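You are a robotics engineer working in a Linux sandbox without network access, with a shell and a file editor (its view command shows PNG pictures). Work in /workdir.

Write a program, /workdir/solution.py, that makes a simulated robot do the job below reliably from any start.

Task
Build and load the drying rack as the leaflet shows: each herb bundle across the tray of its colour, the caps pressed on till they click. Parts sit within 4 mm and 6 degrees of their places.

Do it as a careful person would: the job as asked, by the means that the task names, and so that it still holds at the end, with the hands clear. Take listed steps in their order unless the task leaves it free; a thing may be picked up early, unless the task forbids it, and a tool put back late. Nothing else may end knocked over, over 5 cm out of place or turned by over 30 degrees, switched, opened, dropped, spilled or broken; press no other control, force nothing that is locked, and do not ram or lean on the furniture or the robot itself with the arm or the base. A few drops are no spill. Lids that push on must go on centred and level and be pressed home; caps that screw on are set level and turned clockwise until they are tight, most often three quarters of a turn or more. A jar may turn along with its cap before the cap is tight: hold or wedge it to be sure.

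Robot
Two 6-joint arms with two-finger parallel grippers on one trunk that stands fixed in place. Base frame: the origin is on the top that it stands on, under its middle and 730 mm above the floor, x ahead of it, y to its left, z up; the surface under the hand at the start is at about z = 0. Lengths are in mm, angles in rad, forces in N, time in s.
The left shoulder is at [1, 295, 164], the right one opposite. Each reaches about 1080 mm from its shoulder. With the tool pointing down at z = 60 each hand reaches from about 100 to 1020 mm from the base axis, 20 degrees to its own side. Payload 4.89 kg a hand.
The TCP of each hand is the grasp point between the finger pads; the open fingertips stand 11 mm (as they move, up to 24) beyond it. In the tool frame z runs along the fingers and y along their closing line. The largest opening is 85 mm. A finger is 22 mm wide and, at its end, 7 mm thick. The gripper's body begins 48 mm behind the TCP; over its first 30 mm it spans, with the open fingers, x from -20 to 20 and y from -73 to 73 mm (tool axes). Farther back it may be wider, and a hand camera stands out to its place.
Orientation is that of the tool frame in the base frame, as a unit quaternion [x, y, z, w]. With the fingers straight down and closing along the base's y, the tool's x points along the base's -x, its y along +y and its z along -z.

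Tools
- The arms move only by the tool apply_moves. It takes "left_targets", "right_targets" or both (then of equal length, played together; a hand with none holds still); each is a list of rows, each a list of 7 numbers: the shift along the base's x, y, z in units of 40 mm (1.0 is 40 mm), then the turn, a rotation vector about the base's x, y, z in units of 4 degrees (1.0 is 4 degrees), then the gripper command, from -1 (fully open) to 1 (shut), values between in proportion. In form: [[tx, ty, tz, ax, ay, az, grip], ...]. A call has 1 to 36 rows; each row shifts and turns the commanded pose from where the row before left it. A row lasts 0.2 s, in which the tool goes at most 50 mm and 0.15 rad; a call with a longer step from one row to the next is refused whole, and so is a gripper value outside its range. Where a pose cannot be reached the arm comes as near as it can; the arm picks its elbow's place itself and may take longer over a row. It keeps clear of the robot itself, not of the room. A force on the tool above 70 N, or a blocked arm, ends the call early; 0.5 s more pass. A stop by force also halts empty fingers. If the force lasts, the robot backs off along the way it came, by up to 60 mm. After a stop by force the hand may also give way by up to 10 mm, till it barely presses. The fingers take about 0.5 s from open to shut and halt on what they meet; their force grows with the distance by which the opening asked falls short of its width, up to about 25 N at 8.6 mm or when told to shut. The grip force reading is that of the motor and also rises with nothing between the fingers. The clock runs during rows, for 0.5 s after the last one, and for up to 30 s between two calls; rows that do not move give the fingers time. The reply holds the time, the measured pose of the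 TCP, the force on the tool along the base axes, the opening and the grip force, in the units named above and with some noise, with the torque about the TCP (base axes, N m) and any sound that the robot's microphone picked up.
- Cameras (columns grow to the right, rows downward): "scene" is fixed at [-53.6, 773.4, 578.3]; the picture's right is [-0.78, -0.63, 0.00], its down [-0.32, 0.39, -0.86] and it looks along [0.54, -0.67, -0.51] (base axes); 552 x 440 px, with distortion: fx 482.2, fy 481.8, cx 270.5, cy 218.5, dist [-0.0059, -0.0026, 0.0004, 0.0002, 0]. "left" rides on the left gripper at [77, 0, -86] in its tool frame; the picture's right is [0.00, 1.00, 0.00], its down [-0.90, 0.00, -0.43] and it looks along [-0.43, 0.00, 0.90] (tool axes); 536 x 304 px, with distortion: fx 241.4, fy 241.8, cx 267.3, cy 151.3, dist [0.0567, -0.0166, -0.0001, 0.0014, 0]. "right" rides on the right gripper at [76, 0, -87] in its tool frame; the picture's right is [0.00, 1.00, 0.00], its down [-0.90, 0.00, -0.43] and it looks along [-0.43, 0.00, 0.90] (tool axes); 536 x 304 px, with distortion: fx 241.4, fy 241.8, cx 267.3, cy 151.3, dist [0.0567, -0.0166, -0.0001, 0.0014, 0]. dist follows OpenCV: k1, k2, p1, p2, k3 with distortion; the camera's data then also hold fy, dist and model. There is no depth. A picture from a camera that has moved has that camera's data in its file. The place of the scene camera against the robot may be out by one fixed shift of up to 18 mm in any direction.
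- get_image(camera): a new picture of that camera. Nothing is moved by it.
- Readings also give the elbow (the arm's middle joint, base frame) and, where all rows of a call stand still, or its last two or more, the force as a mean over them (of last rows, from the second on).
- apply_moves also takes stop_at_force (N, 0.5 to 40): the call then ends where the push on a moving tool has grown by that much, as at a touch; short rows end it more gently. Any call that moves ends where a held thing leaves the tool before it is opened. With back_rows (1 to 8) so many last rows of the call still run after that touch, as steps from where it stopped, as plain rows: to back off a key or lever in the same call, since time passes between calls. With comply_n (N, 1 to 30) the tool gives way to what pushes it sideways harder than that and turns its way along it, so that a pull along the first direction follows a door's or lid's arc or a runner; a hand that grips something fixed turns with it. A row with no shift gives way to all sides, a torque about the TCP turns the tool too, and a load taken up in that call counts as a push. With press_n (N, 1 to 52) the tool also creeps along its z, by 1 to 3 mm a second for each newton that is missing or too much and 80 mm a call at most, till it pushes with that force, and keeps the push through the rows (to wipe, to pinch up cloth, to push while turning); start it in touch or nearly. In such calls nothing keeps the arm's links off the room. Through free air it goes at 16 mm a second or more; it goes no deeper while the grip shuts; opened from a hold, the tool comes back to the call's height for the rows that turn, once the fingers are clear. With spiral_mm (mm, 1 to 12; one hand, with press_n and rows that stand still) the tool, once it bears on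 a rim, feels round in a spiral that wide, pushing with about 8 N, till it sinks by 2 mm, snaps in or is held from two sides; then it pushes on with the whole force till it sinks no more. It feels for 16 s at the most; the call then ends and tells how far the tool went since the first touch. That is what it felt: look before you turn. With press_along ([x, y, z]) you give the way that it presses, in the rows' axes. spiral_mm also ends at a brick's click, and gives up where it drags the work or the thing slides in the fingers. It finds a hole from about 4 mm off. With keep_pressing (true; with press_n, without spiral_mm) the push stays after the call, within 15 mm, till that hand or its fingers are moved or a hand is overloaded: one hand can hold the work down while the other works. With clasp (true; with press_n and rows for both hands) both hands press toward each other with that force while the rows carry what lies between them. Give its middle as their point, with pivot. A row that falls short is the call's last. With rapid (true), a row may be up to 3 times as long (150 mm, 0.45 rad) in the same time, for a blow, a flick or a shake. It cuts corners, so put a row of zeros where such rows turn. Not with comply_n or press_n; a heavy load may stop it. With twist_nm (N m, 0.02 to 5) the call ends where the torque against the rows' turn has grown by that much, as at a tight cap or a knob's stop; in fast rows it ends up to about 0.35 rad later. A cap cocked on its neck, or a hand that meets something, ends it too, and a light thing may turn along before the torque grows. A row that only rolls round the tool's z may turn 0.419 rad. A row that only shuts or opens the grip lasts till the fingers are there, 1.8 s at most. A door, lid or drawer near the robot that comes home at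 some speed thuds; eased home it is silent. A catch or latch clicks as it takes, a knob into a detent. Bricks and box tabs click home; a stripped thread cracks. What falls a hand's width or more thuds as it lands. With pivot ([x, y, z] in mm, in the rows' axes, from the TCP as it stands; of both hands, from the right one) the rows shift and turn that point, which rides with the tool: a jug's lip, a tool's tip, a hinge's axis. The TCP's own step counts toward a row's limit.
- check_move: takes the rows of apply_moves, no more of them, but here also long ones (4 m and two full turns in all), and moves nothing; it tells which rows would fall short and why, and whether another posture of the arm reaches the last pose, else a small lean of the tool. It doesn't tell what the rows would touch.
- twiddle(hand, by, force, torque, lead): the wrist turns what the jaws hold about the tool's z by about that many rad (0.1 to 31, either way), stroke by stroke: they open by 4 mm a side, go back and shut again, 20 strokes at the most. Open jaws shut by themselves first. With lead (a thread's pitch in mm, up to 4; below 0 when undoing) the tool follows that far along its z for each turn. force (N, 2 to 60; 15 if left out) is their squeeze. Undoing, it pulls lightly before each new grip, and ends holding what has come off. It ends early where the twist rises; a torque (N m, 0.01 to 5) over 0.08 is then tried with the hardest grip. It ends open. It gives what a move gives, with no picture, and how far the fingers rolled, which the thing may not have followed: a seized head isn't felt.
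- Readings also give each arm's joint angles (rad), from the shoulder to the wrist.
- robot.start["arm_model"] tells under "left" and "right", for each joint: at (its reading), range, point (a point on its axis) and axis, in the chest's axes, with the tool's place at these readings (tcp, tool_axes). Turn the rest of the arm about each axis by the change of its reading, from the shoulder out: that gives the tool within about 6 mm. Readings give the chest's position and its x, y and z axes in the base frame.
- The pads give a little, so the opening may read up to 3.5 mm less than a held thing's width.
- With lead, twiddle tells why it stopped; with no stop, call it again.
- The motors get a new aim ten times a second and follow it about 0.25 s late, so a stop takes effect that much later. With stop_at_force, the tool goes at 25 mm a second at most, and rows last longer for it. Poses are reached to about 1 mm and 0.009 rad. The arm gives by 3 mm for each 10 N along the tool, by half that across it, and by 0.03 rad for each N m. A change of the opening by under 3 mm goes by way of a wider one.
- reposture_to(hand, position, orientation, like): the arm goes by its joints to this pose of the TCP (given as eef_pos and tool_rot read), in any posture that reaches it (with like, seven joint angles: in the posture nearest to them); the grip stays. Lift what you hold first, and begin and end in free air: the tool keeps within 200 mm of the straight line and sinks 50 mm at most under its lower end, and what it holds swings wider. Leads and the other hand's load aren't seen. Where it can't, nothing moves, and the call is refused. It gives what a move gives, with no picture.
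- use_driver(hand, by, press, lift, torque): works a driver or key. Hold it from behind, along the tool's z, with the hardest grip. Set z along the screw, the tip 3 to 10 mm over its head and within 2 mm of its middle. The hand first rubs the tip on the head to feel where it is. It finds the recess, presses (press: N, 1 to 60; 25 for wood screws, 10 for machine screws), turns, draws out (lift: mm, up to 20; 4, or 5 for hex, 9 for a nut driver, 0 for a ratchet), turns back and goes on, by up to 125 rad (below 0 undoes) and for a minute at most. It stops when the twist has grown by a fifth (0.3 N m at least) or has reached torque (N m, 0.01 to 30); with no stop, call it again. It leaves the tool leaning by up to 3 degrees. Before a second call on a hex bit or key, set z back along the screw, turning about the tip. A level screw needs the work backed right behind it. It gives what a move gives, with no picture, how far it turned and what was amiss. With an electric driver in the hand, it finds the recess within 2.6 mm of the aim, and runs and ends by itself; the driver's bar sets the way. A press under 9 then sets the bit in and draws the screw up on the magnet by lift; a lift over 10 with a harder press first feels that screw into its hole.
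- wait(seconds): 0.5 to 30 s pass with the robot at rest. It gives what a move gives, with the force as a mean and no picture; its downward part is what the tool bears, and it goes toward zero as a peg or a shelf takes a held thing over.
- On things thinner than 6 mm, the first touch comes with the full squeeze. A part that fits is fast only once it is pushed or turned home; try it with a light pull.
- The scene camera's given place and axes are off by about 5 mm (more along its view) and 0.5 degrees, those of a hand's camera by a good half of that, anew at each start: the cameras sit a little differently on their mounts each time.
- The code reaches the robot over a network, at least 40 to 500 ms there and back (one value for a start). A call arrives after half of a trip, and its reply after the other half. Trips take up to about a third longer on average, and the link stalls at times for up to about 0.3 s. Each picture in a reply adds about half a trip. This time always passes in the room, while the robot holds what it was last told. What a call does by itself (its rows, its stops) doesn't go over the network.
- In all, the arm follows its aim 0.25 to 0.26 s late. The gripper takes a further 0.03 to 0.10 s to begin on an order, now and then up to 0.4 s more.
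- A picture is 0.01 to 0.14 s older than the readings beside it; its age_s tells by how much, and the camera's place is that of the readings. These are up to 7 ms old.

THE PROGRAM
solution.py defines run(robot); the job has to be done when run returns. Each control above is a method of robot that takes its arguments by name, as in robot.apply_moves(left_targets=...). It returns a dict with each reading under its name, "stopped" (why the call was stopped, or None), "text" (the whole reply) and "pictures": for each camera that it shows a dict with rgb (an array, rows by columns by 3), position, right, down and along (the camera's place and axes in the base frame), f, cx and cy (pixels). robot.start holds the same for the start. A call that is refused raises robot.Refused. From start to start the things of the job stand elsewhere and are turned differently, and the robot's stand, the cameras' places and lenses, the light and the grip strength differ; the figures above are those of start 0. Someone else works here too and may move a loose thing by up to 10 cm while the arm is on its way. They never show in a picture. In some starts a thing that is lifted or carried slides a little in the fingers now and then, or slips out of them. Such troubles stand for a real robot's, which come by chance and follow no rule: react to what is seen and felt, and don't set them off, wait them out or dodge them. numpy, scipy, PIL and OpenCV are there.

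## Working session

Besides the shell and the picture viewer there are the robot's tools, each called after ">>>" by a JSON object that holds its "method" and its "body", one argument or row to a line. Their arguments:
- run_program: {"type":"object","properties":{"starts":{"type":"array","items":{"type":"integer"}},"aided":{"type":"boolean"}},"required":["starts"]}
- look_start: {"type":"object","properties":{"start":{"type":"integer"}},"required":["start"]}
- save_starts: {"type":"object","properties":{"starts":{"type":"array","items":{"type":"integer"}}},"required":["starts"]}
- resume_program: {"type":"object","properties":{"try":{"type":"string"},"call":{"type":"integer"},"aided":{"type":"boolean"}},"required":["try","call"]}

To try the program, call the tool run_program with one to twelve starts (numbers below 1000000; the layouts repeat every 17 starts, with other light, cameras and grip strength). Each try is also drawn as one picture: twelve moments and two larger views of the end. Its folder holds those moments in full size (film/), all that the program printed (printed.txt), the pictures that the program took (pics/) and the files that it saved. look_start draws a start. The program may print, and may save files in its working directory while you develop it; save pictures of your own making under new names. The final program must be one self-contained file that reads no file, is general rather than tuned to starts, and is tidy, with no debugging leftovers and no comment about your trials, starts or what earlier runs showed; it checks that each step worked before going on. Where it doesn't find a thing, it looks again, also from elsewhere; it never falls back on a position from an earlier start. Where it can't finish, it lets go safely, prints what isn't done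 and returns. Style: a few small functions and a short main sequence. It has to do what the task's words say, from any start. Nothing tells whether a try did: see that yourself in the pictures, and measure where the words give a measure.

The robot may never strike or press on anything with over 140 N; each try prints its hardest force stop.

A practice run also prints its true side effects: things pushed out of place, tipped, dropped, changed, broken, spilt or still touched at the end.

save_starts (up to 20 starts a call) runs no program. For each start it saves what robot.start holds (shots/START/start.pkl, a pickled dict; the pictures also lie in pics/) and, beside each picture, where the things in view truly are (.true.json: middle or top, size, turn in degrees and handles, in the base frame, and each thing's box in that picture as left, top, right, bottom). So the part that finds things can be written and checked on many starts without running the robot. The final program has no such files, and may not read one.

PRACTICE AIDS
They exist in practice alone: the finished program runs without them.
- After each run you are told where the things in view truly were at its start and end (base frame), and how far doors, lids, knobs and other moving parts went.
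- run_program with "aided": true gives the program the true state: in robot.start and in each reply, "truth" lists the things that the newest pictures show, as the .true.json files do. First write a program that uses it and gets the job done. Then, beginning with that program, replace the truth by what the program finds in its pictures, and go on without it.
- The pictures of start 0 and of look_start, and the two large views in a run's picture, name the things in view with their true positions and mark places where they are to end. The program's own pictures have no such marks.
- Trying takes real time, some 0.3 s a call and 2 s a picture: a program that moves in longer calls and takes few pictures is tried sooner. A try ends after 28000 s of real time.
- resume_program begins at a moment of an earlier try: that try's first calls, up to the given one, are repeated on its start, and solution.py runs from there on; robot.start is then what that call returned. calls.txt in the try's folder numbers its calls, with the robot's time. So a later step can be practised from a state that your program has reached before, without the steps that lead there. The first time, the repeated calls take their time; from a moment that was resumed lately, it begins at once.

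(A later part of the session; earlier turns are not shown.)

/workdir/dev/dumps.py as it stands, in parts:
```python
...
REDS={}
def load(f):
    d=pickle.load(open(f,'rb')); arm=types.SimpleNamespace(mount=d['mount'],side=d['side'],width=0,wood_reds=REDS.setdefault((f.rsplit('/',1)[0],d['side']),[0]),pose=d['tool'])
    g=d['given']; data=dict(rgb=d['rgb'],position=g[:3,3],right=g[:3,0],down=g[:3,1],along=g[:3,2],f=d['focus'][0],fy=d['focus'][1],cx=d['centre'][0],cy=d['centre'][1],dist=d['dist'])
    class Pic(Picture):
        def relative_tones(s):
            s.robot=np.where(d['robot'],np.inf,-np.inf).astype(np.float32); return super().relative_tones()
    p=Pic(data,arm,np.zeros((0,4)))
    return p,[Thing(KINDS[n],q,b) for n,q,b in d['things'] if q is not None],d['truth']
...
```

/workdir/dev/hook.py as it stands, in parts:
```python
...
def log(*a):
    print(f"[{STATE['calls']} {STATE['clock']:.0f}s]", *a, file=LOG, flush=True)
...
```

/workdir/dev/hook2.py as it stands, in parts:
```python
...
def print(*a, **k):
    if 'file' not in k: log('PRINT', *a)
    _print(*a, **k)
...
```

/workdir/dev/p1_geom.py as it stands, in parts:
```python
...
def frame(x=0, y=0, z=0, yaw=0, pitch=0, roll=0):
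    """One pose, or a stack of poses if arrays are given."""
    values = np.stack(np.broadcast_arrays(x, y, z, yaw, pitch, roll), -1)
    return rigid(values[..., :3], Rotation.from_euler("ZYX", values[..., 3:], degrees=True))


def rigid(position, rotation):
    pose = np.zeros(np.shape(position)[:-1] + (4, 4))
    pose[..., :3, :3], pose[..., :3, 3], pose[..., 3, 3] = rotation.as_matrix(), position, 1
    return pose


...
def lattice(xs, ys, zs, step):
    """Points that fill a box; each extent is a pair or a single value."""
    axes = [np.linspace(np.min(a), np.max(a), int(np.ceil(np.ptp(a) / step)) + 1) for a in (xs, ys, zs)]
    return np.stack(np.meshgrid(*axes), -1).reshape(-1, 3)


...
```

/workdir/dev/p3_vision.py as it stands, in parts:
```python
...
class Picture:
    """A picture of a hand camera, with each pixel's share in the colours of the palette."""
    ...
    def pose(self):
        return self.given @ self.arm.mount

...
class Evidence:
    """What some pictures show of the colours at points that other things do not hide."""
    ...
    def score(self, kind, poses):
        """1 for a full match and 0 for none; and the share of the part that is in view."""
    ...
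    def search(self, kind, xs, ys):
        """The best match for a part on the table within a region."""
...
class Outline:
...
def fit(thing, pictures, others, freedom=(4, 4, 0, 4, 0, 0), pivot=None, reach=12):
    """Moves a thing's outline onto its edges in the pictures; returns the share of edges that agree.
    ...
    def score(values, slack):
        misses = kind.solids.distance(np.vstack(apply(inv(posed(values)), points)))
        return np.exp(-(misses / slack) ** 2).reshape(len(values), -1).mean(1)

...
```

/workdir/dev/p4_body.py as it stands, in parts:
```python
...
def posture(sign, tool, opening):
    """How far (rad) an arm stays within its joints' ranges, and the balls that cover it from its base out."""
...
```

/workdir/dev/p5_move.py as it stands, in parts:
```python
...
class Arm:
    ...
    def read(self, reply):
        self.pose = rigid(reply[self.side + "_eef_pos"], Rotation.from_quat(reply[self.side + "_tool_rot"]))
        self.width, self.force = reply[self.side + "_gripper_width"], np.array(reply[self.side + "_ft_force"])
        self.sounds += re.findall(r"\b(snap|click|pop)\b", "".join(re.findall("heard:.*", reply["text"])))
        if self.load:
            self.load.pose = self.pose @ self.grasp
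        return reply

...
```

```bash
cd /workdir/runs; grep -l leant 030_*/log.txt; grep -h leant 030_*/log.txt | head -10; echo ---; cut -c1-220 030_start116/log.txt | head -130
```

```text
---
[0 0s] STATE 0_outer
[30 43s]   find green tray 8 OK [0.83, 1.0] 0.2 [ 214.7 -274.3    0.     9.5]  
[30 43s]   find yellow tray 8 OK [0.66, 1.0] 0.48 [192.2 226.3   0.  136. ]  
[30 43s]   find red tray 8 OK [0.69, 1.0] 0.18 [ 234.3 -516.     0.   126.8]  
[30 43s]   find purple tray 8 OK [0.86, 1.0] 0.26 [ 200.5 -125.4    0.     1.3]  
[30 43s]   find mint bundle 8 OK [0.97, 1.0] 0.26 [ 592.4 -358.     0.   172. ]  
[30 43s]   find chamomile bundle 8 OK [0.83, 1.0] 0.26 [ 498.3 -314.5    0.   -85.5]  
[30 43s]   find rose bundle 8 OK [0.7, 1.0] 0.26 [ 378.8 -223.     0.  -110.5]  
[30 43s]   find lavender bundle 8 OK [0.76, 1.0] 0.26 [ 482.8 -435.2    0.  -179.9]  
[30 43s]   find foot 8 OK [0.73, 1.0] 0.51 [405.3 -63.2   0.  173.3]  
[30 43s]   find top rail 8 OK [0.91, 1.0] 0.87 [326.4 320.9   0.   93.7]  
[30 43s]   find top rail 8 OK [0.88, 1.0] 0.76 [558.4 333.4   0.   86.4]  
[30 43s]   find holder 8 OK [0.72, 0.88] 0.53 [437.5 103.6   0.   -0.4]  
[30 43s]   find cap 8 OK [0.83, 1.0] 0.7 [ 503.7 -502.7    0.   162.7]  
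[30 43s]   find cap 8 OK [0.87, 1.0] 0.51 [437.5  34.6   0.  149.8]  
[30 43s]   find cap 8 OK [0.79, 1.0] 0.66 [ 595.3 -477.9    0.    49.2]  
[30 43s]   find cap 8 OK [0.74, 1.0] 0.71 [ 447.2 -200.4    0.   -37.3]  
[58 111s] survey [array([-1.5, -1.9, -5. ,  0. ,  0. , -0. ]), array([-1.2,  0.8, -0.7,  0.1,  0. , -0. ])] [405.7 -62.5   0.  173.2   0.    0. ] 
[58 111s] STATE 58_place_foot
[58 111s] STATE 58_clear_round_rack
[61 125s]   find cap 1 NO [0.08, 0.12] 0.41 [437.5  34.6   0.  149.8]  d001_find
[61 125s] PRINT Trying again: the cap is not where it was
[85 164s]   rack 0.55 [-0.1  0.2  0.1]  d002_rack
[85 164s]   find cap 7 NO  0.64  
[99 195s]   find cap 4 NO  0.54  
[127 235s]   find cap 8 NO  0.53  
[140 261s]   find cap 4 NO  0.59  
[168 301s]   find cap 8 NO  0.59  
[182 330s]   find cap 4 NO  0.57  
[210 370s]   find cap 8 OK [0.81, 1.0] 0.6 [437.9  35.6   0.  -33.2]  
[215 392s]   find cap 1 NO [0.09, 0.12] 0.42 [437.9  35.6   0.  -33.2]  d003_find
[221 400s]   grasp cap right [   5.    -8.6   29.9  -60.    25.  -180. ] w 17.6
[226 409s]   touch 3 True [ 128.4  -74.1   -0.3 -157.5   -0.1    0.2] [ 0.4  0.4 -0.5] 17.6
[228 412s] STATE 228_mount_ladderside
[233 430s]   find ladder side 1 OK  0.77 [437.3  72.9   6.   89.8]  d004_find
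[241 440s]   grasp ladder side left [  0.    0.  206.5 -90.    0.  180. ] w 10.1
[247 447s]   rack 0.7 [ 0.2 -0.7 -0.2]  
[247 447s]   load 0.83 [ 0.6 -0.7 -1.  -0.1 -0.1 -0.1]  w 9.7 d005_load
[249 452s]   touch 3 True [-71.6  -0.4   4.7   0.1  -0.   -0.1] [-0.5 -0.5  0. ] 9.7
[250 453s]   touch 6 True [-72.2  -0.4   4.6   0.1   0.2  -0.1] [-0.7  0.2  0.5] 9.7
[252 456s] STATE 252_mount_ladderside
[256 460s]   find ladder side 1 OK  0.74 [437.7 136.9   6.   89.9]  d006_find
[261 468s]   grasp ladder side left [  0.    0.  206.5 -90.    0.  180. ] w 9.8
[267 475s]   rack 0.69 [-0.7  0.2  0.3]  
[267 475s]   load 0.79 [ 0.4  0.5 -1.4 -0.1 -0.1 -0.2]  w 9.8 d007_load
[269 479s]   touch 3 True [71.2  0.6  4.7 -0.  -0.1  0.2] [ 0.4 -0.8 -0.5] 9.8
[270 480s]   touch 6 True [71.1  1.   4.6 -0.  -0.1  0.2] [-0.8  0.5  0.3] 9.8
[272 483s] STATE 272_clear_round_rack
[272 483s] STATE 272_mount_toprail
[277 500s]   find top rail 1 OK [0.93, 1.0] 0.88 [326.6 321.1   0.   93.6]  d008_find
[288 514s]   grasp top rail left [  0.   0.  26. 180.   0. 180.] w 20.1
[295 528s]   rack 0.71 [ 0.1  0.7 -0.1]  
[295 528s]   load 0.88 [ 1.1 -0.2  0.3  0.1 -0.4 -0. ]  w 20.1 d009_load
[299 535s]   touch 3 True [  0.8  34.2 212.9  -0.2   0.   -0. ] [ 0.3 -0.4  0.6] 20.1
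[300 536s]   touch 6 True [  0.6  34.3 212.9  -0.1   0.1  -0.1] [ 0.4 -0.3  1. ] 20.1
[302 538s] STATE 302_mount_toprail
[307 551s]   find top rail 1 OK [0.95, 1.0] 0.86 [558.1 333.9   0.   86.5]  d010_find
[312 558s]   grasp top rail left [  0.   0.  26. 180.   0. 180.] w 20.0
[321 575s]   rack 0.74 [ 0.1  0.2 -0.2]  
[321 575s]   load 0.63 [ 0.5 -0.   0.4  0.   0.  -0. ]  w 20.0 d011_load
[323 579s]   touch 3 True [ -0.9 -33.9 212.7  -0.2   0.1  -0. ] [ 0.  -0.2 -0.3] 20.0
[324 580s]   touch 6 False [ -0.8 -33.5 202.6  -0.2  -0.2   0. ] [0.5 0.  3.6] 20.0
[334 593s] PRINT Trying again: the top rail is not on its seat
[422 716s]   FALLEN top rail True [339.5 -23.  213.1 172.8  -0.2  11.1]  agree 0.51 []
[422 716s]   rack 0.56 [-0.   0.   0.4]  d016_rack
[427 734s]   find top rail 1 OK [0.45, 0.86] 0.82 [338.4 -23.3 213.1 172.9]  d017_find
[432 741s]   grasp top rail left [-40.   0.  25. 180.   0. 180.] w 21.3
[435 744s] PRINT Trying again: the top rail is not where it was
[461 784s]   rack 0.53 [0.1 0.2 0.2]  d018_rack
[461 784s]   find top rail 7 NO  0.3  
[476 819s]   find top rail 4 NO  0.26  
[502 857s]   find top rail 8 NO  0.14  
[517 888s]   find top rail 4 NO  0.26  
[543 928s]   find top rail 8 NO  0.27  
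[558 960s]   find top rail 4 NO  0.26  
[584 998s]   find top rail 8 NO  0.22  
[599 1028s]   find top rail 4 NO  0.44  
[599 1028s] PRINT Trying again: the top rail was not found
[622 1064s]   rack 0.53 [-0.1  0.1 -0. ]  d019_rack
[622 1064s]   find top rail 7 NO  0.24  
[637 1099s]   find top rail 4 NO  0.45  
[663 1137s]   find top rail 8 NO  0.25  
[678 1168s]   find top rail 4 NO  0.42  
[704 1208s]   find top rail 8 NO  0.28  
[719 1240s]   find top rail 4 NO  0.18  
[745 1278s]   find top rail 8 NO  0.41  
[760 1308s]   find top rail 4 NO  0.2  
[760 1308s] PRINT Trying again: the top rail was not found
[783 1344s]   rack 0.54 [ 0.  -0.1 -0. ]  d020_rack
[783 1344s]   find top rail 7 NO  0.31  
[798 1379s]   find top rail 4 NO  0.21  
[824 1417s]   find top rail 8 NO  0.14  
[839 1447s]   find top rail 4 NO  0.41  
[865 1487s]   find top rail 8 NO  0.26  
[880 1519s]   find top rail 4 NO  0.23  
[906 1556s]   find top rail 8 NO  0.23  
[921 1586s]   find top rail 4 NO  0.46  
[921 1586s] PRINT Trying again: the top rail was not found
[944 1622s]   rack 0.53 [0.  0.1 0.1]  d021_rack
[944 1622s]   find top rail 7 NO  0.23  
[959 1657s]   find top rail 4 NO  0.23  
[985 1694s]   find top rail 8 NO  0.11  
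[1000 1725s]   find top rail 4 NO  0.17  
[1026 1764s]   find top rail 8 NO  0.21  
[1041 1796s]   find top rail 4 NO  0.2  
[1067 1834s]   find top rail 8 NO  0.44  
[1082 1863s]   find top rail 4 NO  0.46  
[1082 1863s] PRINT Trying again: the top rail was not found
[1105 1899s]   rack 0.53 [ 0.  -0.1 -0. ]  d022_rack
[1105 1899s]   find top rail 7 NO  0.32  
[1120 1934s]   find top rail 4 NO  0.21  
[1146 1972s]   find top rail 8 NO  0.29  
[1161 2002s]   find top rail 4 NO  0.22  
[1187 2042s]   find top rail 8 NO  0.19  
[1202 2074s]   find top rail 4 NO  0.43  
[1228 2111s]   find top rail 8 NO  0.24  
[1243 2141s]   find top rail 4 NO  0.44  
[1243 2141s] PRINT Trying again: the top rail was not found
[1266 2177s]   rack 0.53 [ 0.   0.1 -0. ]  d023_rack
[1266 2177s]   find top rail 7 NO  0.57  
[1281 2211s]   find top rail 4 NO  0.16  
[1307 2249s]   find top rail 8 NO  0.12  
[1322 2280s]   find top rail 4 NO  0.19  
[1348 2319s]   find top rail 8 NO  0.37  
[1363 2351s]   find top rail 4 NO  0.24  
[1389 2389s]   find top rail 8 NO  0.31  
[1404 2419s]   find top rail 4 NO  0.19  
[1404 2419s] PRINT Not finished, because the top rail was not found. Not in place: green tray, yellow tray, red tray, purple tray, mint bundle, chamomile bundle, rose bundle, lavender bundle, top rail, cap, cap, cap, cap
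[1406 2426s] real time 2635.535890340805
```

View /workdir/runs/030_start116/film.png

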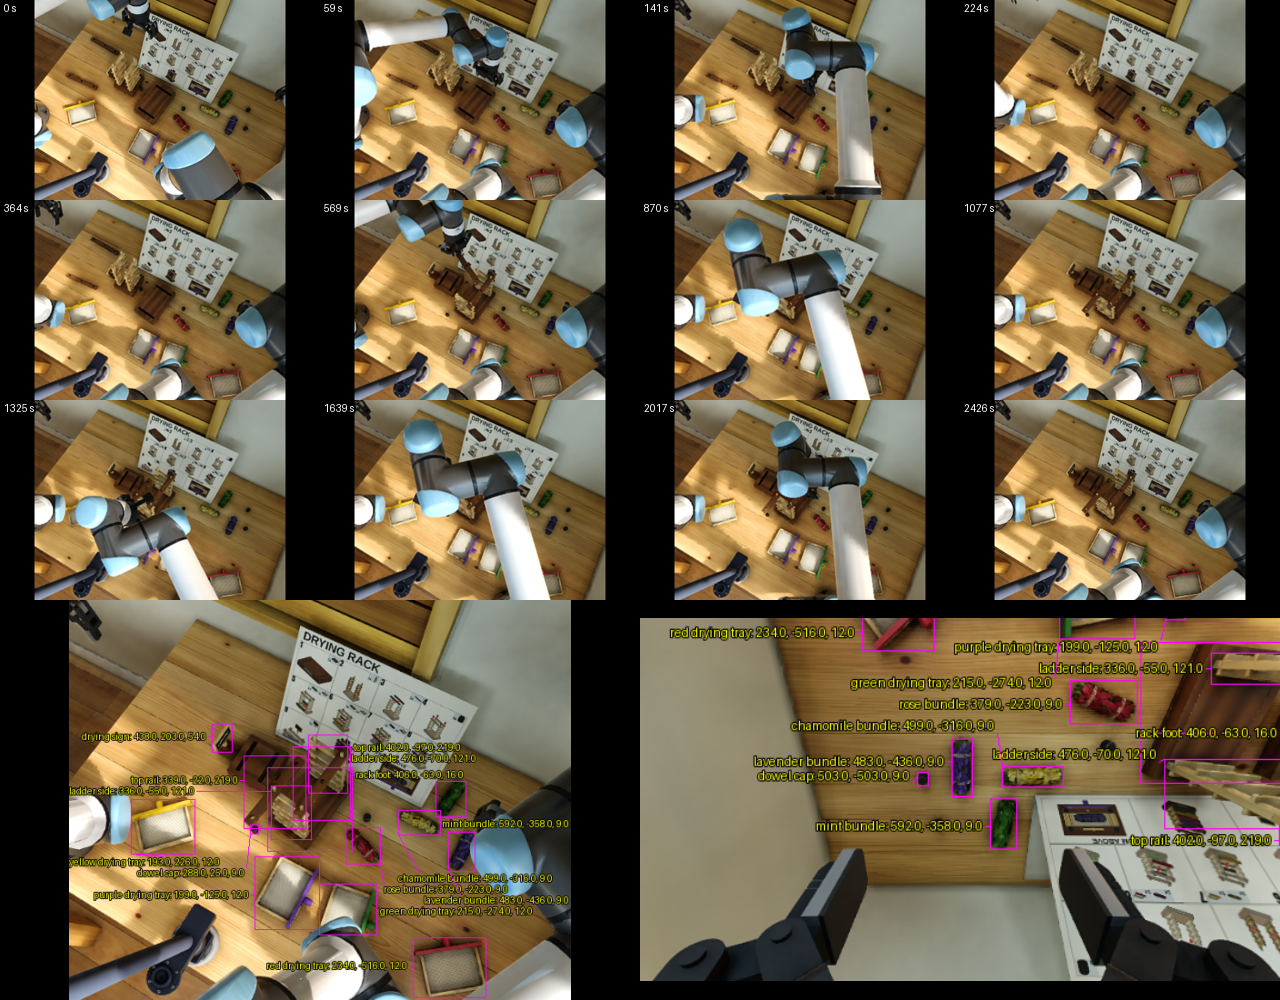

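```bash
cd /workdir/runs/030_start116; ls | head -60; grep -n "^3[0-3][0-9]" calls.txt | cut -c1-160 | head -50; ls pics | head -80
```

```text
calls.txt
d001_find.jpg
d001_find.pkl
d002_rack.jpg
d002_rack.pkl
d003_find.jpg
d003_find.pkl
d004_find.jpg
d004_find.pkl
d005_load.jpg
d005_load.pkl
d006_find.jpg
d006_find.pkl
d007_load.jpg
d007_load.pkl
d008_find.jpg
d008_find.pkl
d009_load.jpg
d009_load.pkl
d010_find.jpg
d010_find.pkl
d011_load.jpg
d011_load.pkl
d012_fallen.jpg
d012_fallen.pkl
d013_fallen.jpg
d013_fallen.pkl
d014_fallen.jpg
d014_fallen.pkl
d015_fallen.jpg
d015_fallen.pkl
d016_rack.jpg
d016_rack.pkl
d017_find.jpg
d017_find.pkl
d018_rack.jpg
d018_rack.pkl
d019_rack.jpg
d019_rack.pkl
d020_rack.jpg
d020_rack.pkl
d021_rack.jpg
d021_rack.pkl
d022_rack.jpg
d022_rack.pkl
d023_rack.jpg
d023_rack.pkl
film
film.png
log.txt
pics
printed.txt
solution.py
state_0_outer.txt
state_228_mount_ladderside.txt
state_252_mount_ladderside.txt
state_272_clear_round_rack.txt
state_272_mount_toprail.txt
state_302_mount_toprail.txt
state_58_clear_round_rack.txt
300:300 535.8 s apply_moves
301:301 536.8 s apply_moves
302:302 538.5 s apply_moves
303:303 539.8 s apply_moves
304:304 539.9 s check_move
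305:305 547.7 s apply_moves
306:306 551.1 s apply_moves
307:307 551.2 s get_image
308:308 552.5 s apply_moves
309:309 554.1 s apply_moves
310:310 556.3 s apply_moves
311:311 557.3 s apply_moves
312:312 558.3 s apply_moves
313:313 558.3 s get_image
314:314 560.6 s apply_moves
315:315 560.8 s check_move
316:316 568.6 s apply_moves
317:317 571.5 s apply_moves
318:318 572.9 s apply_moves
319:319 573.9 s apply_moves
320:320 574.9 s apply_moves
321:321 575.0 s get_image
322:322 576.1 s apply_moves
323:323 579.0 s apply_moves
324:324 580.2 s apply_moves
325:325 581.6 s apply_moves
326:326 583.4 s apply_moves
327:327 584.5 s apply_moves
328:328 584.5 s check_move
329:329 585.9 s apply_moves
330:330 587.3 s apply_moves
331:331 588.3 s apply_moves
332:332 590.5 s apply_moves
333:333 591.2 s apply_moves
334:334 593.0 s apply_moves
335:335 594.2 s apply_moves
336:336 594.3 s check_move
337:337 601.1 s apply_moves
338:338 601.2 s check_move
339:339 603.8 s apply_moves
000_left.json
000_left.png
000_right.json
000_right.png
000_scene.json
000_scene.png
008_right.json
008_right.png
012_right.json
012_right.png
015_right.json
015_right.png
019_right.json
019_right.png
025_left.json
025_left.png
029_left.json
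029_left.png
032_left.json
032_left.png
036_left.json
036_left.png
040_left.json
040_left.png
044_left.json
044_left.png
048_left.json
048_left.png
051_left.json
051_left.png
059_right.json
059_right.png
064_right.json
064_right.png
068_right.json
068_right.png
071_right.json
071_right.png
075_right.json
075_right.png
080_right.json
080_right.png
083_right.json
083_right.png
087_right.json
087_right.png
090_right.json
090_right.png
096_left.json
096_left.png
1000_left.json
1000_left.png
1003_left.json
1003_left.png
1009_right.json
1009_right.png
100_left.json
100_left.png
1012_right.json
1012_right.png
1015_right.json
1015_right.png
1019_right.json
1019_right.png
1022_right.json
1022_right.png
1025_right.json
1025_right.png
1028_right.json
1028_right.png
1031_right.json
1031_right.png
1036_left.json
1036_left.png
1039_left.json
1039_left.png
103_left.json
103_left.png
1042_left.json
1042_left.png
```

```bash
cd /workdir/runs/030_start116; python3 -c "
import cv2, numpy as np
a=[cv2.imread(f) for f in ['d010_find.jpg','d011_load.jpg','d009_load.jpg','d017_find.jpg']]
cv2.imwrite('/tmp/m1.png', cv2.resize(np.vstack([np.hstack(a[:2]),np.hstack(a[2:])]),None,fx=.8,fy=.8,interpolation=cv2.INTER_AREA))
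"
```

```text
(no output)
```

View /tmp/m1.png

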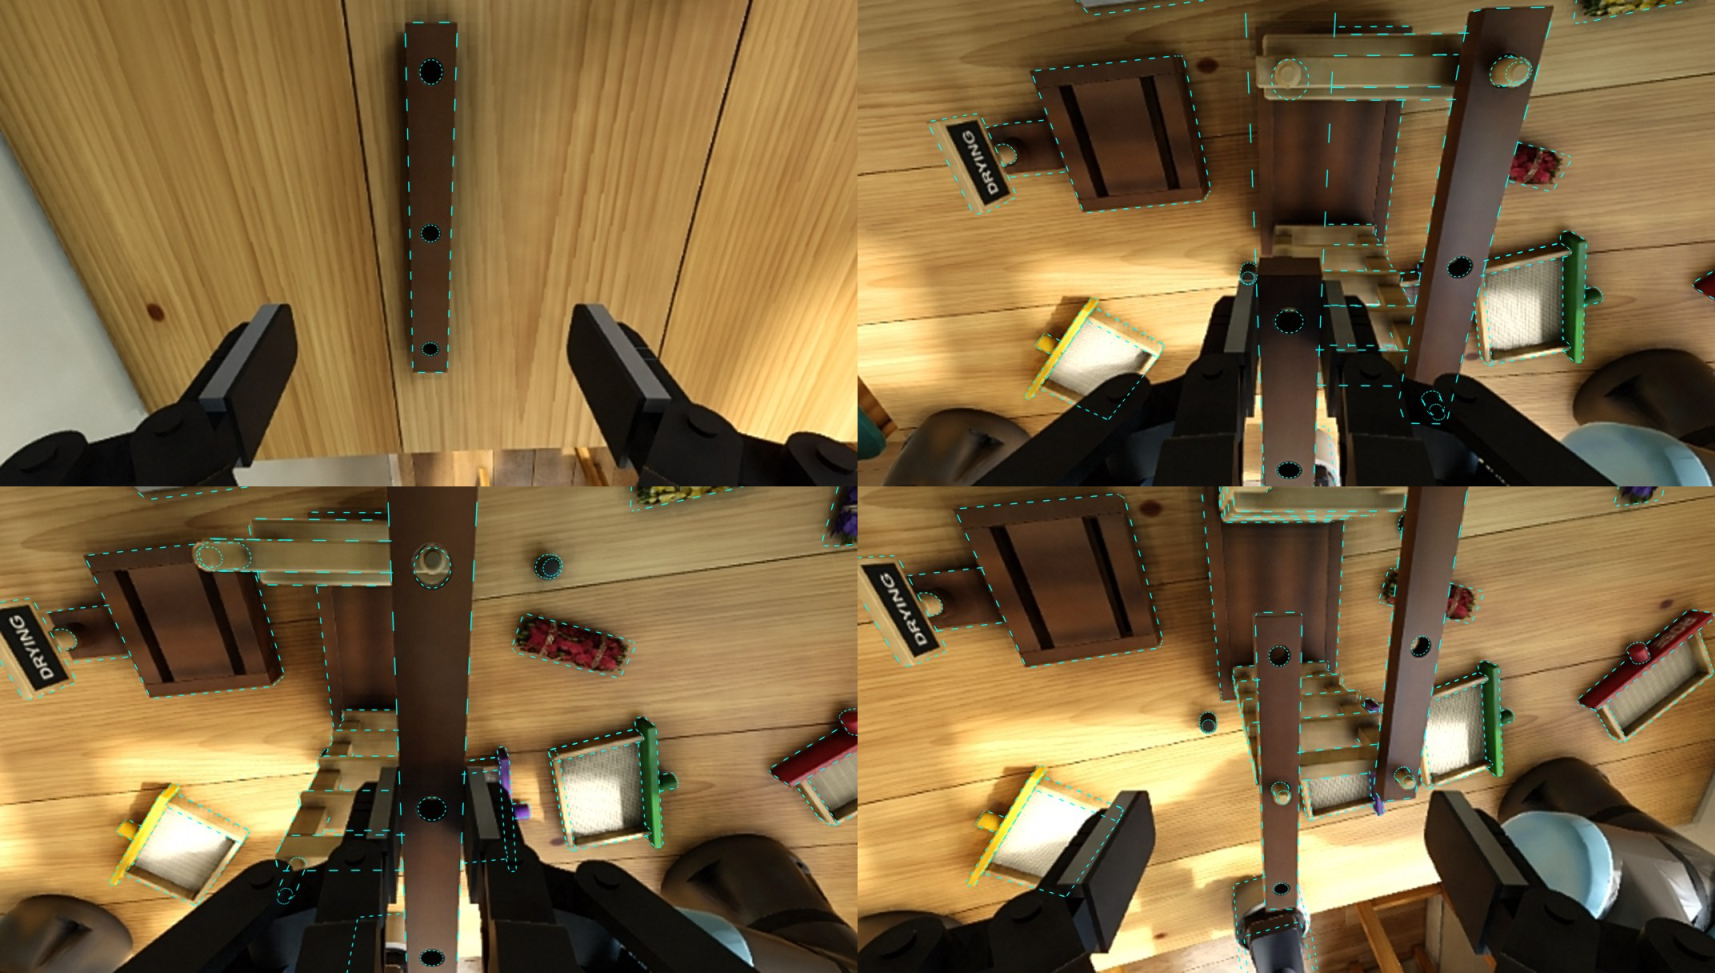

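```bash
cd /workdir/runs/030_start116; ls pics | grep -E "^(3[0-2][0-9]|43[0-9]|42[0-9]|2[89][0-9])_" ; python3 - <<'E'
import cv2, numpy as np, glob
fs=sorted(f for f in glob.glob('pics/*.png') if f.split('/')[1][:4] in ('313_','314_','289_','290_','433_','434_','312_','321_','322_'))
print(fs)
a=[cv2.imread(f) for f in fs]
while len(a)%2: a.append(0*a[0])
cv2.imwrite('/tmp/m1.png', cv2.resize(np.vstack([np.hstack(a[i:i+2]) for i in range(0,len(a),2)]),None,fx=1.5,fy=1.5,interpolation=cv2.INTER_CUBIC))
E
```

```text
282_left.json
282_left.png
292_left.json
292_left.png
298_left.json
298_left.png
303_left.json
303_left.png
314_left.json
314_left.png
327_left.json
327_left.png
420_right.json
420_right.png
423_right.json
423_right.png
426_right.json
426_right.png
429_right.json
429_right.png
432_right.json
432_right.png
436_right.json
436_right.png
['pics/314_left.png']
```

View /tmp/m1.png

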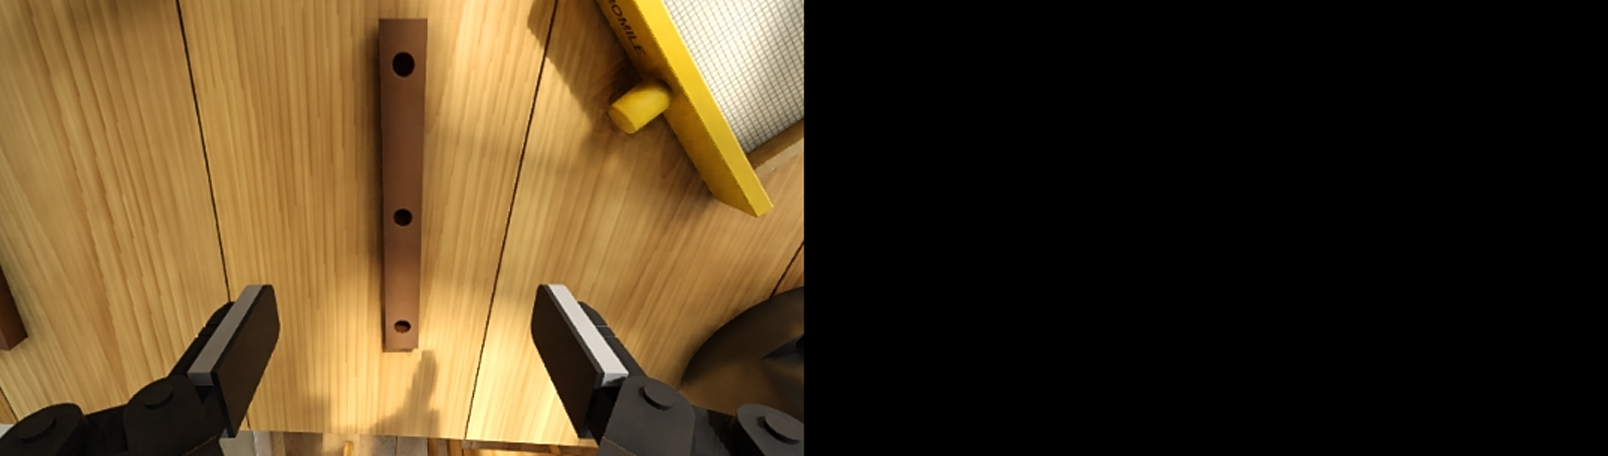

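```bash
cd /workdir/runs/030_start116; python3 - <<'E'
import cv2, numpy as np, glob
fs=sorted((f for f in glob.glob('pics/*.png') if 314<int(f.split('/')[1].split('_')[0])<372), key=lambda f:int(f.split('/')[1].split('_')[0]))
print(fs)
a=[cv2.imread(f) for f in fs[:6]]
while len(a)%3: a.append(0*a[0])
cv2.imwrite('/tmp/m1.png', np.vstack([np.hstack(a[i:i+3]) for i in range(0,len(a),3)]))
E
cat /workdir/dev/callpic.py; cat /workdir/dev/dumps.py
```

```text
['pics/327_left.png', 'pics/333_left.png', 'pics/346_left.png', 'pics/352_left.png', 'pics/361_left.png']
import glob,os
def callpic(run,call):
    """the picture file of a get_image call"""
    gets=[int(l.split()[0]) for l in open(run+'/calls.txt') if 'get_image' in l]
    fs=sorted((f for f in glob.glob(run+'/pics/*.png') if not os.path.basename(f).startswith('000')),key=lambda f:int(os.path.basename(f).split('_')[0]))
    assert len(gets)==len(fs),(len(gets),len(fs))
    return dict(zip(gets,fs))[call]
import pickle,glob,sys,time,types
sys.path.insert(0,'/workdir/dev')
exec(open('/workdir/dev/off.py').read())
np.set_printoptions(precision=1,suppress=True,linewidth=200)
KINDS={k.name:k for k in [CAMERA_POLE,CORNER,LEAFLET,FOOT,RAIL,HOLDER,CAP,LADDER,SIGN,*TRAYS.values(),*BUNDLES.values()]}
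REDS={}
def load(f):
    d=pickle.load(open(f,'rb')); arm=types.SimpleNamespace(mount=d['mount'],side=d['side'],width=0,wood_reds=REDS.setdefault((f.rsplit('/',1)[0],d['side']),[0]),pose=d['tool'])
    g=d['given']; data=dict(rgb=d['rgb'],position=g[:3,3],right=g[:3,0],down=g[:3,1],along=g[:3,2],f=d['focus'][0],fy=d['focus'][1],cx=d['centre'][0],cy=d['centre'][1],dist=d['dist'])
    class Pic(Picture):
        def relative_tones(s):
            s.robot=np.where(d['robot'],np.inf,-np.inf).astype(np.float32); return super().relative_tones()
    p=Pic(data,arm,np.zeros((0,4)))
    return p,[Thing(KINDS[n],q,b) for n,q,b in d['things'] if q is not None],d['truth']
def true_pose(kind,T,near=None):
    n=NAME.get(kind.name,kind.name.replace(' tray',' drying tray')); c=[u for u in T if u['name']==n]
    if not c: return None
    u=c[0] if near is None else min(c,key=lambda u:norm(near[:3,3]-u['centre']))
    return frame(*u['centre'],u['yaw'])@frame(0,0,-kind.extent[2].mean())
def ortho(p,pose,z,xs=65,ys=30,s=3):
    X,Y=np.meshgrid(np.arange(-xs,xs,1/s),np.arange(ys,-ys,-1/s)); u=np.float32(p.project(apply(pose,np.c_[X.ravel(),Y.ravel(),X.ravel()*0+z]))).reshape(*X.shape,2)
    return cv2.remap(np.ascontiguousarray(p.rgb[...,::-1]),u,None,cv2.INTER_CUBIC),u
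```

View /tmp/m1.png

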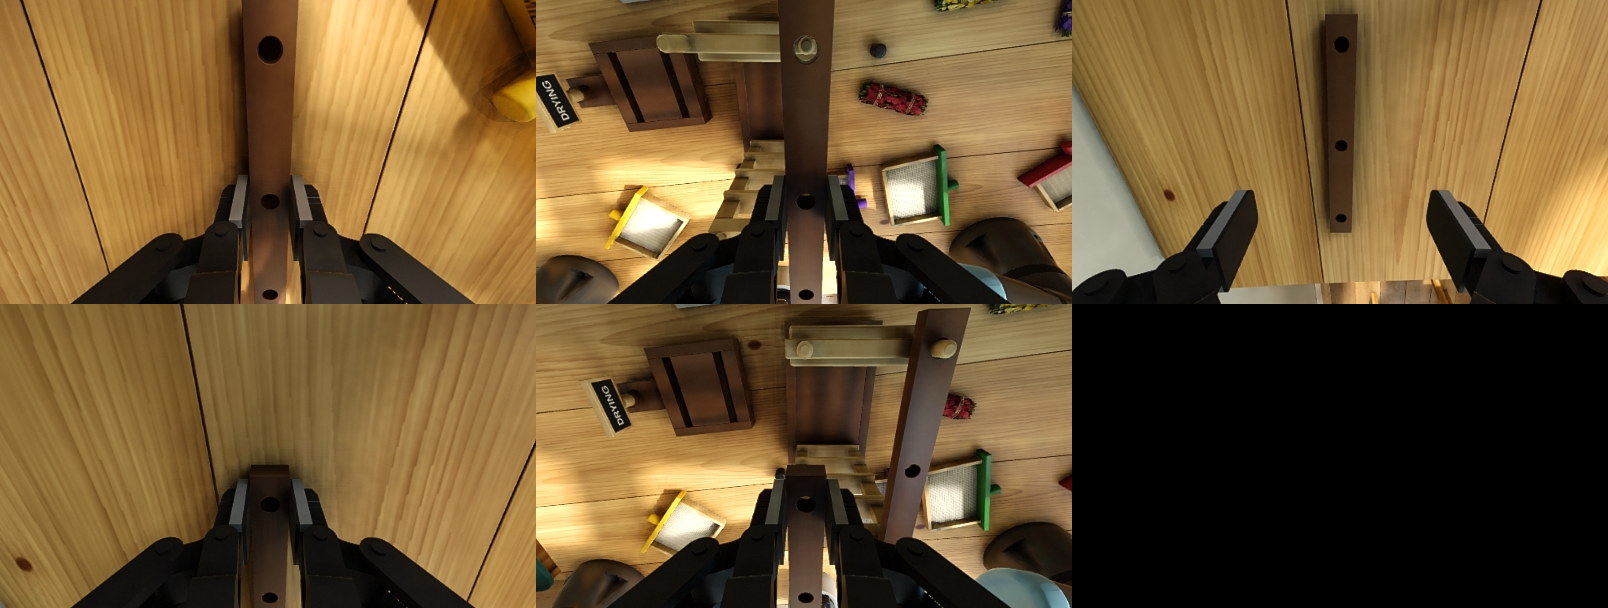

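```bash
cd /workdir/dev; cat t_shift.py; cat off.py | head -60; cat ../runs/030_start116/pics/352_left.json
```

```text
exec(open('/workdir/dev/dumps.py').read())
import re,collections
R=collections.defaultdict(list)
x, y, _ = lattice((-96, 96), (-96, 96), 0, 6).T; near=np.hypot(x,y)<13
for run in sorted(sum([glob.glob('/workdir/runs/'+a) for a in sys.argv[1:]],[])):
    for l in open(run+'/log.txt'):
        m=re.search(r'find (\w+ (?:rail)) 1 OK \[.*?\] [\d.]+ \[(.*?)\].* (d\d+_find)',l)
        if m:
            p,th,T=load(f'{run}/{m[3]}.pkl'); v=np.array(m[2].split(),float)
            b=min((t for t in th if t.kind.name==m[1]),key=lambda t:norm(t.pose[:3,3]-v[:3]))
            ev=Evidence([p],[o for o in th if o is not b and not('bundle' in m[1] and o.kind in TRAYS.values())])
            s=ev.score(b.kind,b.pose@frame(x,y))[0]; d=s[~near].max()-s[near].max()
            out=[]
            for sh in (25,40,60,-25,-40,-60):
                s2=ev.score(b.kind,b.pose@frame(sh)@frame(x,y))[0]; out.append(s2[~near].max()-s2[near].max())
            R[m[1].split()[-1]].append([d]+out)
            if d>0: print(run[-12:],m[1],m[3],round(d,2),s[near].max().round(2),x[s.argmax()],y[s.argmax()])
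np.set_printoptions(precision=2)
for k,v in R.items(): print(k,len(v),'\n',np.percentile(v,(0,10,50,90,100),axis=0))
import pickle,glob,sys,time,types
sys.path.insert(0,'/workdir/dev')
for f in ('p1_geom','p2_parts','p3_vision','p4_body'): exec(open(f'/workdir/dev/{f}.py').read())
from lay import truth
def survey(k):
    run=glob.glob(f'/workdir/runs/00[78]_start{k}')[0]; out=[]
    for h,sg in(('r',-1),('l',1)):
        arm=types.SimpleNamespace(mount=np.eye(4),width=85,wood_reds=[0],side=h)
        for i in range(4):
            d,p,R,_,_=pickle.load(open(f'{run}/{h}s{i}.pkl','rb')); arm.pose=rigid(p,Rotation.from_matrix(R))
            balls=np.vstack([posture(sg,arm.pose,85)[1],posture(-sg,frame(430,-sg*430,360)@DOWN,85)[1]])
            out.append(Picture(d,arm,balls))
    return out
PCOL=np.array([(120,170,210),(80,120,150),(190,230,250),(65,25,5),(30,60,110),(-30,-60,-110),(90,90,90),(0,170,0),(0,230,255),(0,0,230),(200,0,140)])
def classes(p):
    im=(p.shares@PCOL).clip(0,255).astype(np.uint8); im[p.robot>0]//=2; return im
def overlay(p,things,f=2,others=()):
    im=cv2.resize(p.rgb[...,::-1],None,fx=f,fy=f,interpolation=cv2.INTER_CUBIC); S=Solids([*things,*others])
    for t in things:
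        if t.kind is CORNER: continue
        m,s=edge_points(t,p,S)
        for a,b in zip(p.project(apply(t.pose,m-s*.25)),p.project(apply(t.pose,m+s*.25))):
            if abs(a).max()<1000 and abs(b).max()<1000: cv2.line(im,tuple((((a+.5)*f-.5)*16).astype(int)),tuple((((b+.5)*f-.5)*16).astype(int)),(255,255,0),1,cv2.LINE_AA,4)
    return im
def sheet(ims,cols,out='/tmp/a.png'):
    h=max(i.shape[0] for i in ims); w=max(i.shape[1] for i in ims)
    ims=[np.pad(i,((0,h-i.shape[0]),(0,w-i.shape[1]),(0,0))) for i in ims]
    while len(ims)%cols: ims.append(ims[0]*0)
    cv2.imwrite(out,np.vstack([np.hstack(ims[i:i+cols]) for i in range(0,len(ims),cols)]))
NAME={'foot':'rack foot','top rail':'top rail','cap':'dowel cap','sign':'drying sign','ladder side':'ladder side'}
def err(t,T):
    n=NAME.get(t.kind.name,t.kind.name.replace(' tray',' drying tray'))
    if t.kind is HOLDER: return np.r_[t.pose[:2,3]-(438,T[1]['centre'][1]-32),heading(t.pose)]
    if t.kind is LEAFLET: return np.r_[t.pose[:2,3]-(535.5,T[1]['centre'][1]-232),heading(t.pose)]
    if t.kind is CORNER: return np.r_[t.pose[:2,3]-(745,T[1]['centre'][1]-832),heading(t.pose)]
    c=[u for u in T if u['name']==n]
    if not c: return None
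    u=min(c,key=lambda u:norm(t.pose[:2,3]-u['centre'][:2])); per=360 if 'tray' in n else 180
    e=np.r_[t.pose[:2,3]-u['centre'][:2],0 if t.kind is CAP else (heading(t.pose)-u['yaw']+per/2)%per-per/2]
    return None if t.kind is CAP and len(c)<4 and norm(e)>15 else e
{"position": [553.3, 258.1, 112.9], "right": [-0.9982, 0.0604, -0.0006], "down": [0.0544, 0.902, 0.4283], "along": [0.0264, 0.4275, -0.9037], "f": 241.4, "cx": 267.3, "cy": 151.3, "fy": 241.8, "dist": [0.0567, -0.0166, -0.0001, 0.0014, 0], "model": "radial", "age_s": 0.08}
```

```bash
cd /workdir/dev; cat > t_post.py <<'E'
exec(open('/workdir/dev/dumps.py').read())
import re,collections,json,os
def post_pictures(run):
    gets=[int(l.split()[0]) for l in open(run+'/calls.txt') if 'get_image' in l]
    fs=sorted((f for f in glob.glob(run+'/pics/*.png') if not os.path.basename(f).startswith('000')),key=lambda f:int(os.path.basename(f).split('_')[0]))
    if len(gets)!=len(fs): return
    files=dict(zip(gets,fs)); last=None
    for l in open(run+'/log.txt'):
        m=re.search(r'find (.*?) 1 (OK|NO) .*\[(.*?)\] +(d\d+_find)',l)
        if m: last=m
        g=re.search(r'^\[(\d+) .*grasp (.*?) (left|right) \[(.*?)\] w ([\d.]+)',l)
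        if g and last and last[1]==g[2] and int(g[1])+1 in files and 'tray' not in g[2]:
            f=files[int(g[1])+1]; d=pickle.load(open(f'{run}/{last[4]}.pkl','rb'))
            data=json.load(open(f[:-3]+'json')); data['rgb']=cv2.imread(f)[...,::-1]
            given=rigid(data["position"], Rotation.from_matrix(np.c_[data["right"], data["down"], data["along"]]))
            tool=given@inv(inv(d['tool'])@d['given']); sg=1 if g[3]=='left' else -1
            arm=types.SimpleNamespace(mount=d['mount'],side=d['side'],width=float(g[5]),wood_reds=REDS.setdefault((run,d['side']),[0]),pose=tool)
            p0,th,_=load(f'{run}/{last[4]}.pkl')
            p=Picture(data,arm,posture(sg,tool,arm.width)[1]); v=np.array(last[3].split(),float)
            b=min((t for t in th if t.kind.name==g[2]),key=lambda t:norm(t.pose[:3,3]-v[:3]))
            b.pose=tool@inv(frame(*np.array(g[4].split(),float)))
            yield g[1],f,p,b,[t for t in th if t is not b]
if __name__=='__main__':
  x, y, _ = lattice((-96, 96), (-96, 96), 0, 6).T; near=np.hypot(x,y)<13
  for run in sorted(sum([glob.glob('/workdir/runs/'+a) for a in sys.argv[2:]],[])):
    for c,f,p,b,oth in post_pictures(run):
        if not len(b.kind.marks) or not re.search(sys.argv[1],b.kind.name): continue
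        ev=Evidence([p],oth); s,seen=ev.score(b.kind,b.pose@frame(x,y)); i=s.argmax(); own=np.argmin(np.hypot(x,y))
        print(run[-12:],c,b.kind.name,'own %.2f seen %.2f near %.2f far %.2f at'%(s[own],seen[own],s[near].max(),s[~near].max()),x[i],y[i],'seen %.2f'%seen[i], 'edges %.2f'%fit(copy(b),[p],oth,(2,.3,1,.2,1,.2),reach=5))
E
export OMP_NUM_THREADS=1 OPENBLAS_NUM_THREADS=1; nproc; timeout 400 python3 t_post.py rail '030_*' '025_*' 2>&1 | tail -70
```

```text
1
025_start100 140 top rail own 0.93 seen 1.00 near 0.93 far 0.68 at -6.0 0.0 seen 0.86 edges 0.62
025_start100 165 top rail own 0.72 seen 0.86 near 0.80 far 0.53 at 6.0 0.0 seen 0.76 edges 0.56
025_start101 213 top rail own 0.85 seen 0.86 near 0.85 far 0.64 at 0.0 0.0 seen 0.86 edges 0.69
025_start101 233 top rail own 0.72 seen 0.86 near 0.80 far 0.52 at -6.0 0.0 seen 0.86 edges 0.81
025_start102 149 top rail own 0.92 seen 0.86 near 0.92 far 0.69 at 0.0 0.0 seen 0.86 edges 0.55
025_start102 171 top rail own 0.77 seen 0.86 near 0.77 far 0.58 at 0.0 0.0 seen 0.86 edges 0.64
025_start103 137 top rail own 0.86 seen 0.82 near 0.90 far 0.67 at 6.0 0.0 seen 0.76 edges 0.83
025_start103 163 top rail own 0.71 seen 0.82 near 0.77 far 0.65 at 12.0 0.0 seen 0.73 edges 0.71
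025_start104 119 top rail own 0.78 seen 0.86 near 0.80 far 0.64 at 6.0 0.0 seen 0.76 edges 0.72
025_start104 145 top rail own 0.77 seen 0.86 near 0.80 far 0.56 at -6.0 0.0 seen 0.86 edges 0.73
025_start105 123 top rail own 0.71 seen 0.96 near 0.73 far 0.56 at 12.0 0.0 seen 0.76 edges 0.87
025_start105 146 top rail own 0.78 seen 0.96 near 0.79 far 0.59 at 6.0 0.0 seen 0.86 edges 0.85
025_start106 147 top rail own 0.85 seen 0.69 near 0.85 far 0.84 at 0.0 0.0 seen 0.69 edges 0.63
025_start106 173 top rail own 0.76 seen 0.62 near 0.88 far 0.77 at 6.0 0.0 seen 0.73 edges 0.70
025_start107 121 top rail own 0.78 seen 0.96 near 0.83 far 0.56 at 6.0 0.0 seen 0.76 edges 0.68
025_start107 143 top rail own 0.90 seen 0.96 near 0.90 far 0.64 at 0.0 0.0 seen 0.96 edges 0.61
025_start108 144 top rail own 0.25 seen 1.00 near 0.30 far 0.45 at -96.0 0.0 seen 0.46 edges 0.88
025_start108 168 top rail own 0.65 seen 0.98 near 0.69 far 0.50 at 6.0 0.0 seen 0.86 edges 0.77
025_start109 119 top rail own 0.78 seen 0.96 near 0.78 far 0.60 at 6.0 0.0 seen 0.76 edges 0.76
025_start109 142 top rail own 0.69 seen 0.86 near 0.71 far 0.48 at 6.0 0.0 seen 0.76 edges 0.79
025_start110 124 top rail own 0.36 seen 0.73 near 0.40 far 0.38 at 6.0 6.0 seen 0.65 edges 0.75
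025_start110 146 top rail own 0.88 seen 0.73 near 0.91 far 0.86 at -12.0 0.0 seen 0.73 edges 0.63
025_start111 133 top rail own 0.67 seen 0.86 near 0.68 far 0.47 at -6.0 0.0 seen 0.76 edges 0.66
025_start111 209 top rail own 0.92 seen 0.73 near 0.92 far 0.89 at 0.0 0.0 seen 0.73 edges 0.72
030_start112 232 top rail own 0.78 seen 0.96 near 0.79 far 0.61 at 6.0 0.0 seen 0.76 edges 0.76
030_start112 255 top rail own 0.84 seen 0.96 near 0.87 far 0.66 at 6.0 0.0 seen 0.76 edges 0.60
030_start113 128 top rail own 0.80 seen 0.73 near 0.82 far 0.83 at 18.0 0.0 seen 0.76 edges 0.68
030_start113 159 top rail own 0.74 seen 1.00 near 0.74 far 0.48 at 0.0 0.0 seen 1.00 edges 0.79
030_start114 123 top rail own 0.91 seen 0.73 near 0.91 far 0.90 at 0.0 0.0 seen 0.73 edges 0.65
030_start114 155 top rail own 0.80 seen 0.65 near 0.80 far 0.77 at 0.0 0.0 seen 0.65 edges 0.72
030_start114 177 top rail own 0.93 seen 0.73 near 0.93 far 0.89 at 0.0 0.0 seen 0.73 edges 0.65
030_start115 158 top rail own 0.90 seen 0.86 near 0.90 far 0.64 at 0.0 0.0 seen 0.86 edges 0.56
030_start115 186 top rail own 0.78 seen 0.93 near 0.84 far 0.60 at 12.0 0.0 seen 0.73 edges 0.71
030_start116 288 top rail own 0.54 seen 0.86 near 0.60 far 0.47 at 6.0 0.0 seen 0.76 edges 0.85
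030_start116 312 top rail own 0.27 seen 0.86 near 0.40 far 0.53 at 66.0 0.0 seen 0.54 edges 0.47
030_start116 432 top rail own 0.02 seen 0.59 near 0.10 far 0.48 at -24.0 0.0 seen 0.67 edges 0.77
030_start120 131 top rail own 0.78 seen 0.96 near 0.80 far 0.59 at -12.0 0.0 seen 0.76 edges 0.61
030_start120 160 top rail own 0.49 seen 0.96 near 0.53 far 0.40 at 6.0 0.0 seen 0.76 edges 0.81
030_start123 126 top rail own 0.91 seen 0.73 near 0.91 far 0.92 at -18.0 0.0 seen 0.73 edges 0.66
030_start123 153 top rail own 0.85 seen 0.69 near 0.85 far 0.81 at 0.0 0.0 seen 0.69 edges 0.60
030_start124 130 top rail own 0.85 seen 0.76 near 0.85 far 0.82 at 0.0 0.0 seen 0.76 edges 0.76
030_start124 154 top rail own 0.84 seen 0.76 near 0.90 far 0.88 at -6.0 0.0 seen 0.73 edges 0.64
030_start125 158 top rail own 0.34 seen 0.96 near 0.42 far 0.48 at -96.0 0.0 seen 0.46 edges 0.60
030_start125 228 top rail own 0.89 seen 0.96 near 0.90 far 0.66 at -6.0 0.0 seen 0.86 edges 0.48
030_start126 117 top rail own 0.78 seen 0.82 near 0.82 far 0.65 at 6.0 0.0 seen 0.76 edges 0.80
030_start126 143 top rail own 0.61 seen 0.82 near 0.63 far 0.48 at 6.0 0.0 seen 0.76 edges 0.83
030_start127 131 top rail own 0.68 seen 0.62 near 0.81 far 0.66 at -6.0 0.0 seen 0.73 edges 0.74
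030_start127 152 top rail own 0.68 seen 0.62 near 0.80 far 0.77 at 12.0 0.0 seen 0.73 edges 0.63
030_start127 253 top rail own 0.66 seen 0.69 near 0.69 far 0.69 at 6.0 0.0 seen 0.69 edges 0.74
030_start143 112 top rail own 0.46 seen 0.73 near 0.53 far 0.41 at 6.0 0.0 seen 0.73 edges 0.79
030_start143 134 top rail own 0.65 seen 0.73 near 0.65 far 0.60 at 0.0 0.0 seen 0.73 edges 0.79
```

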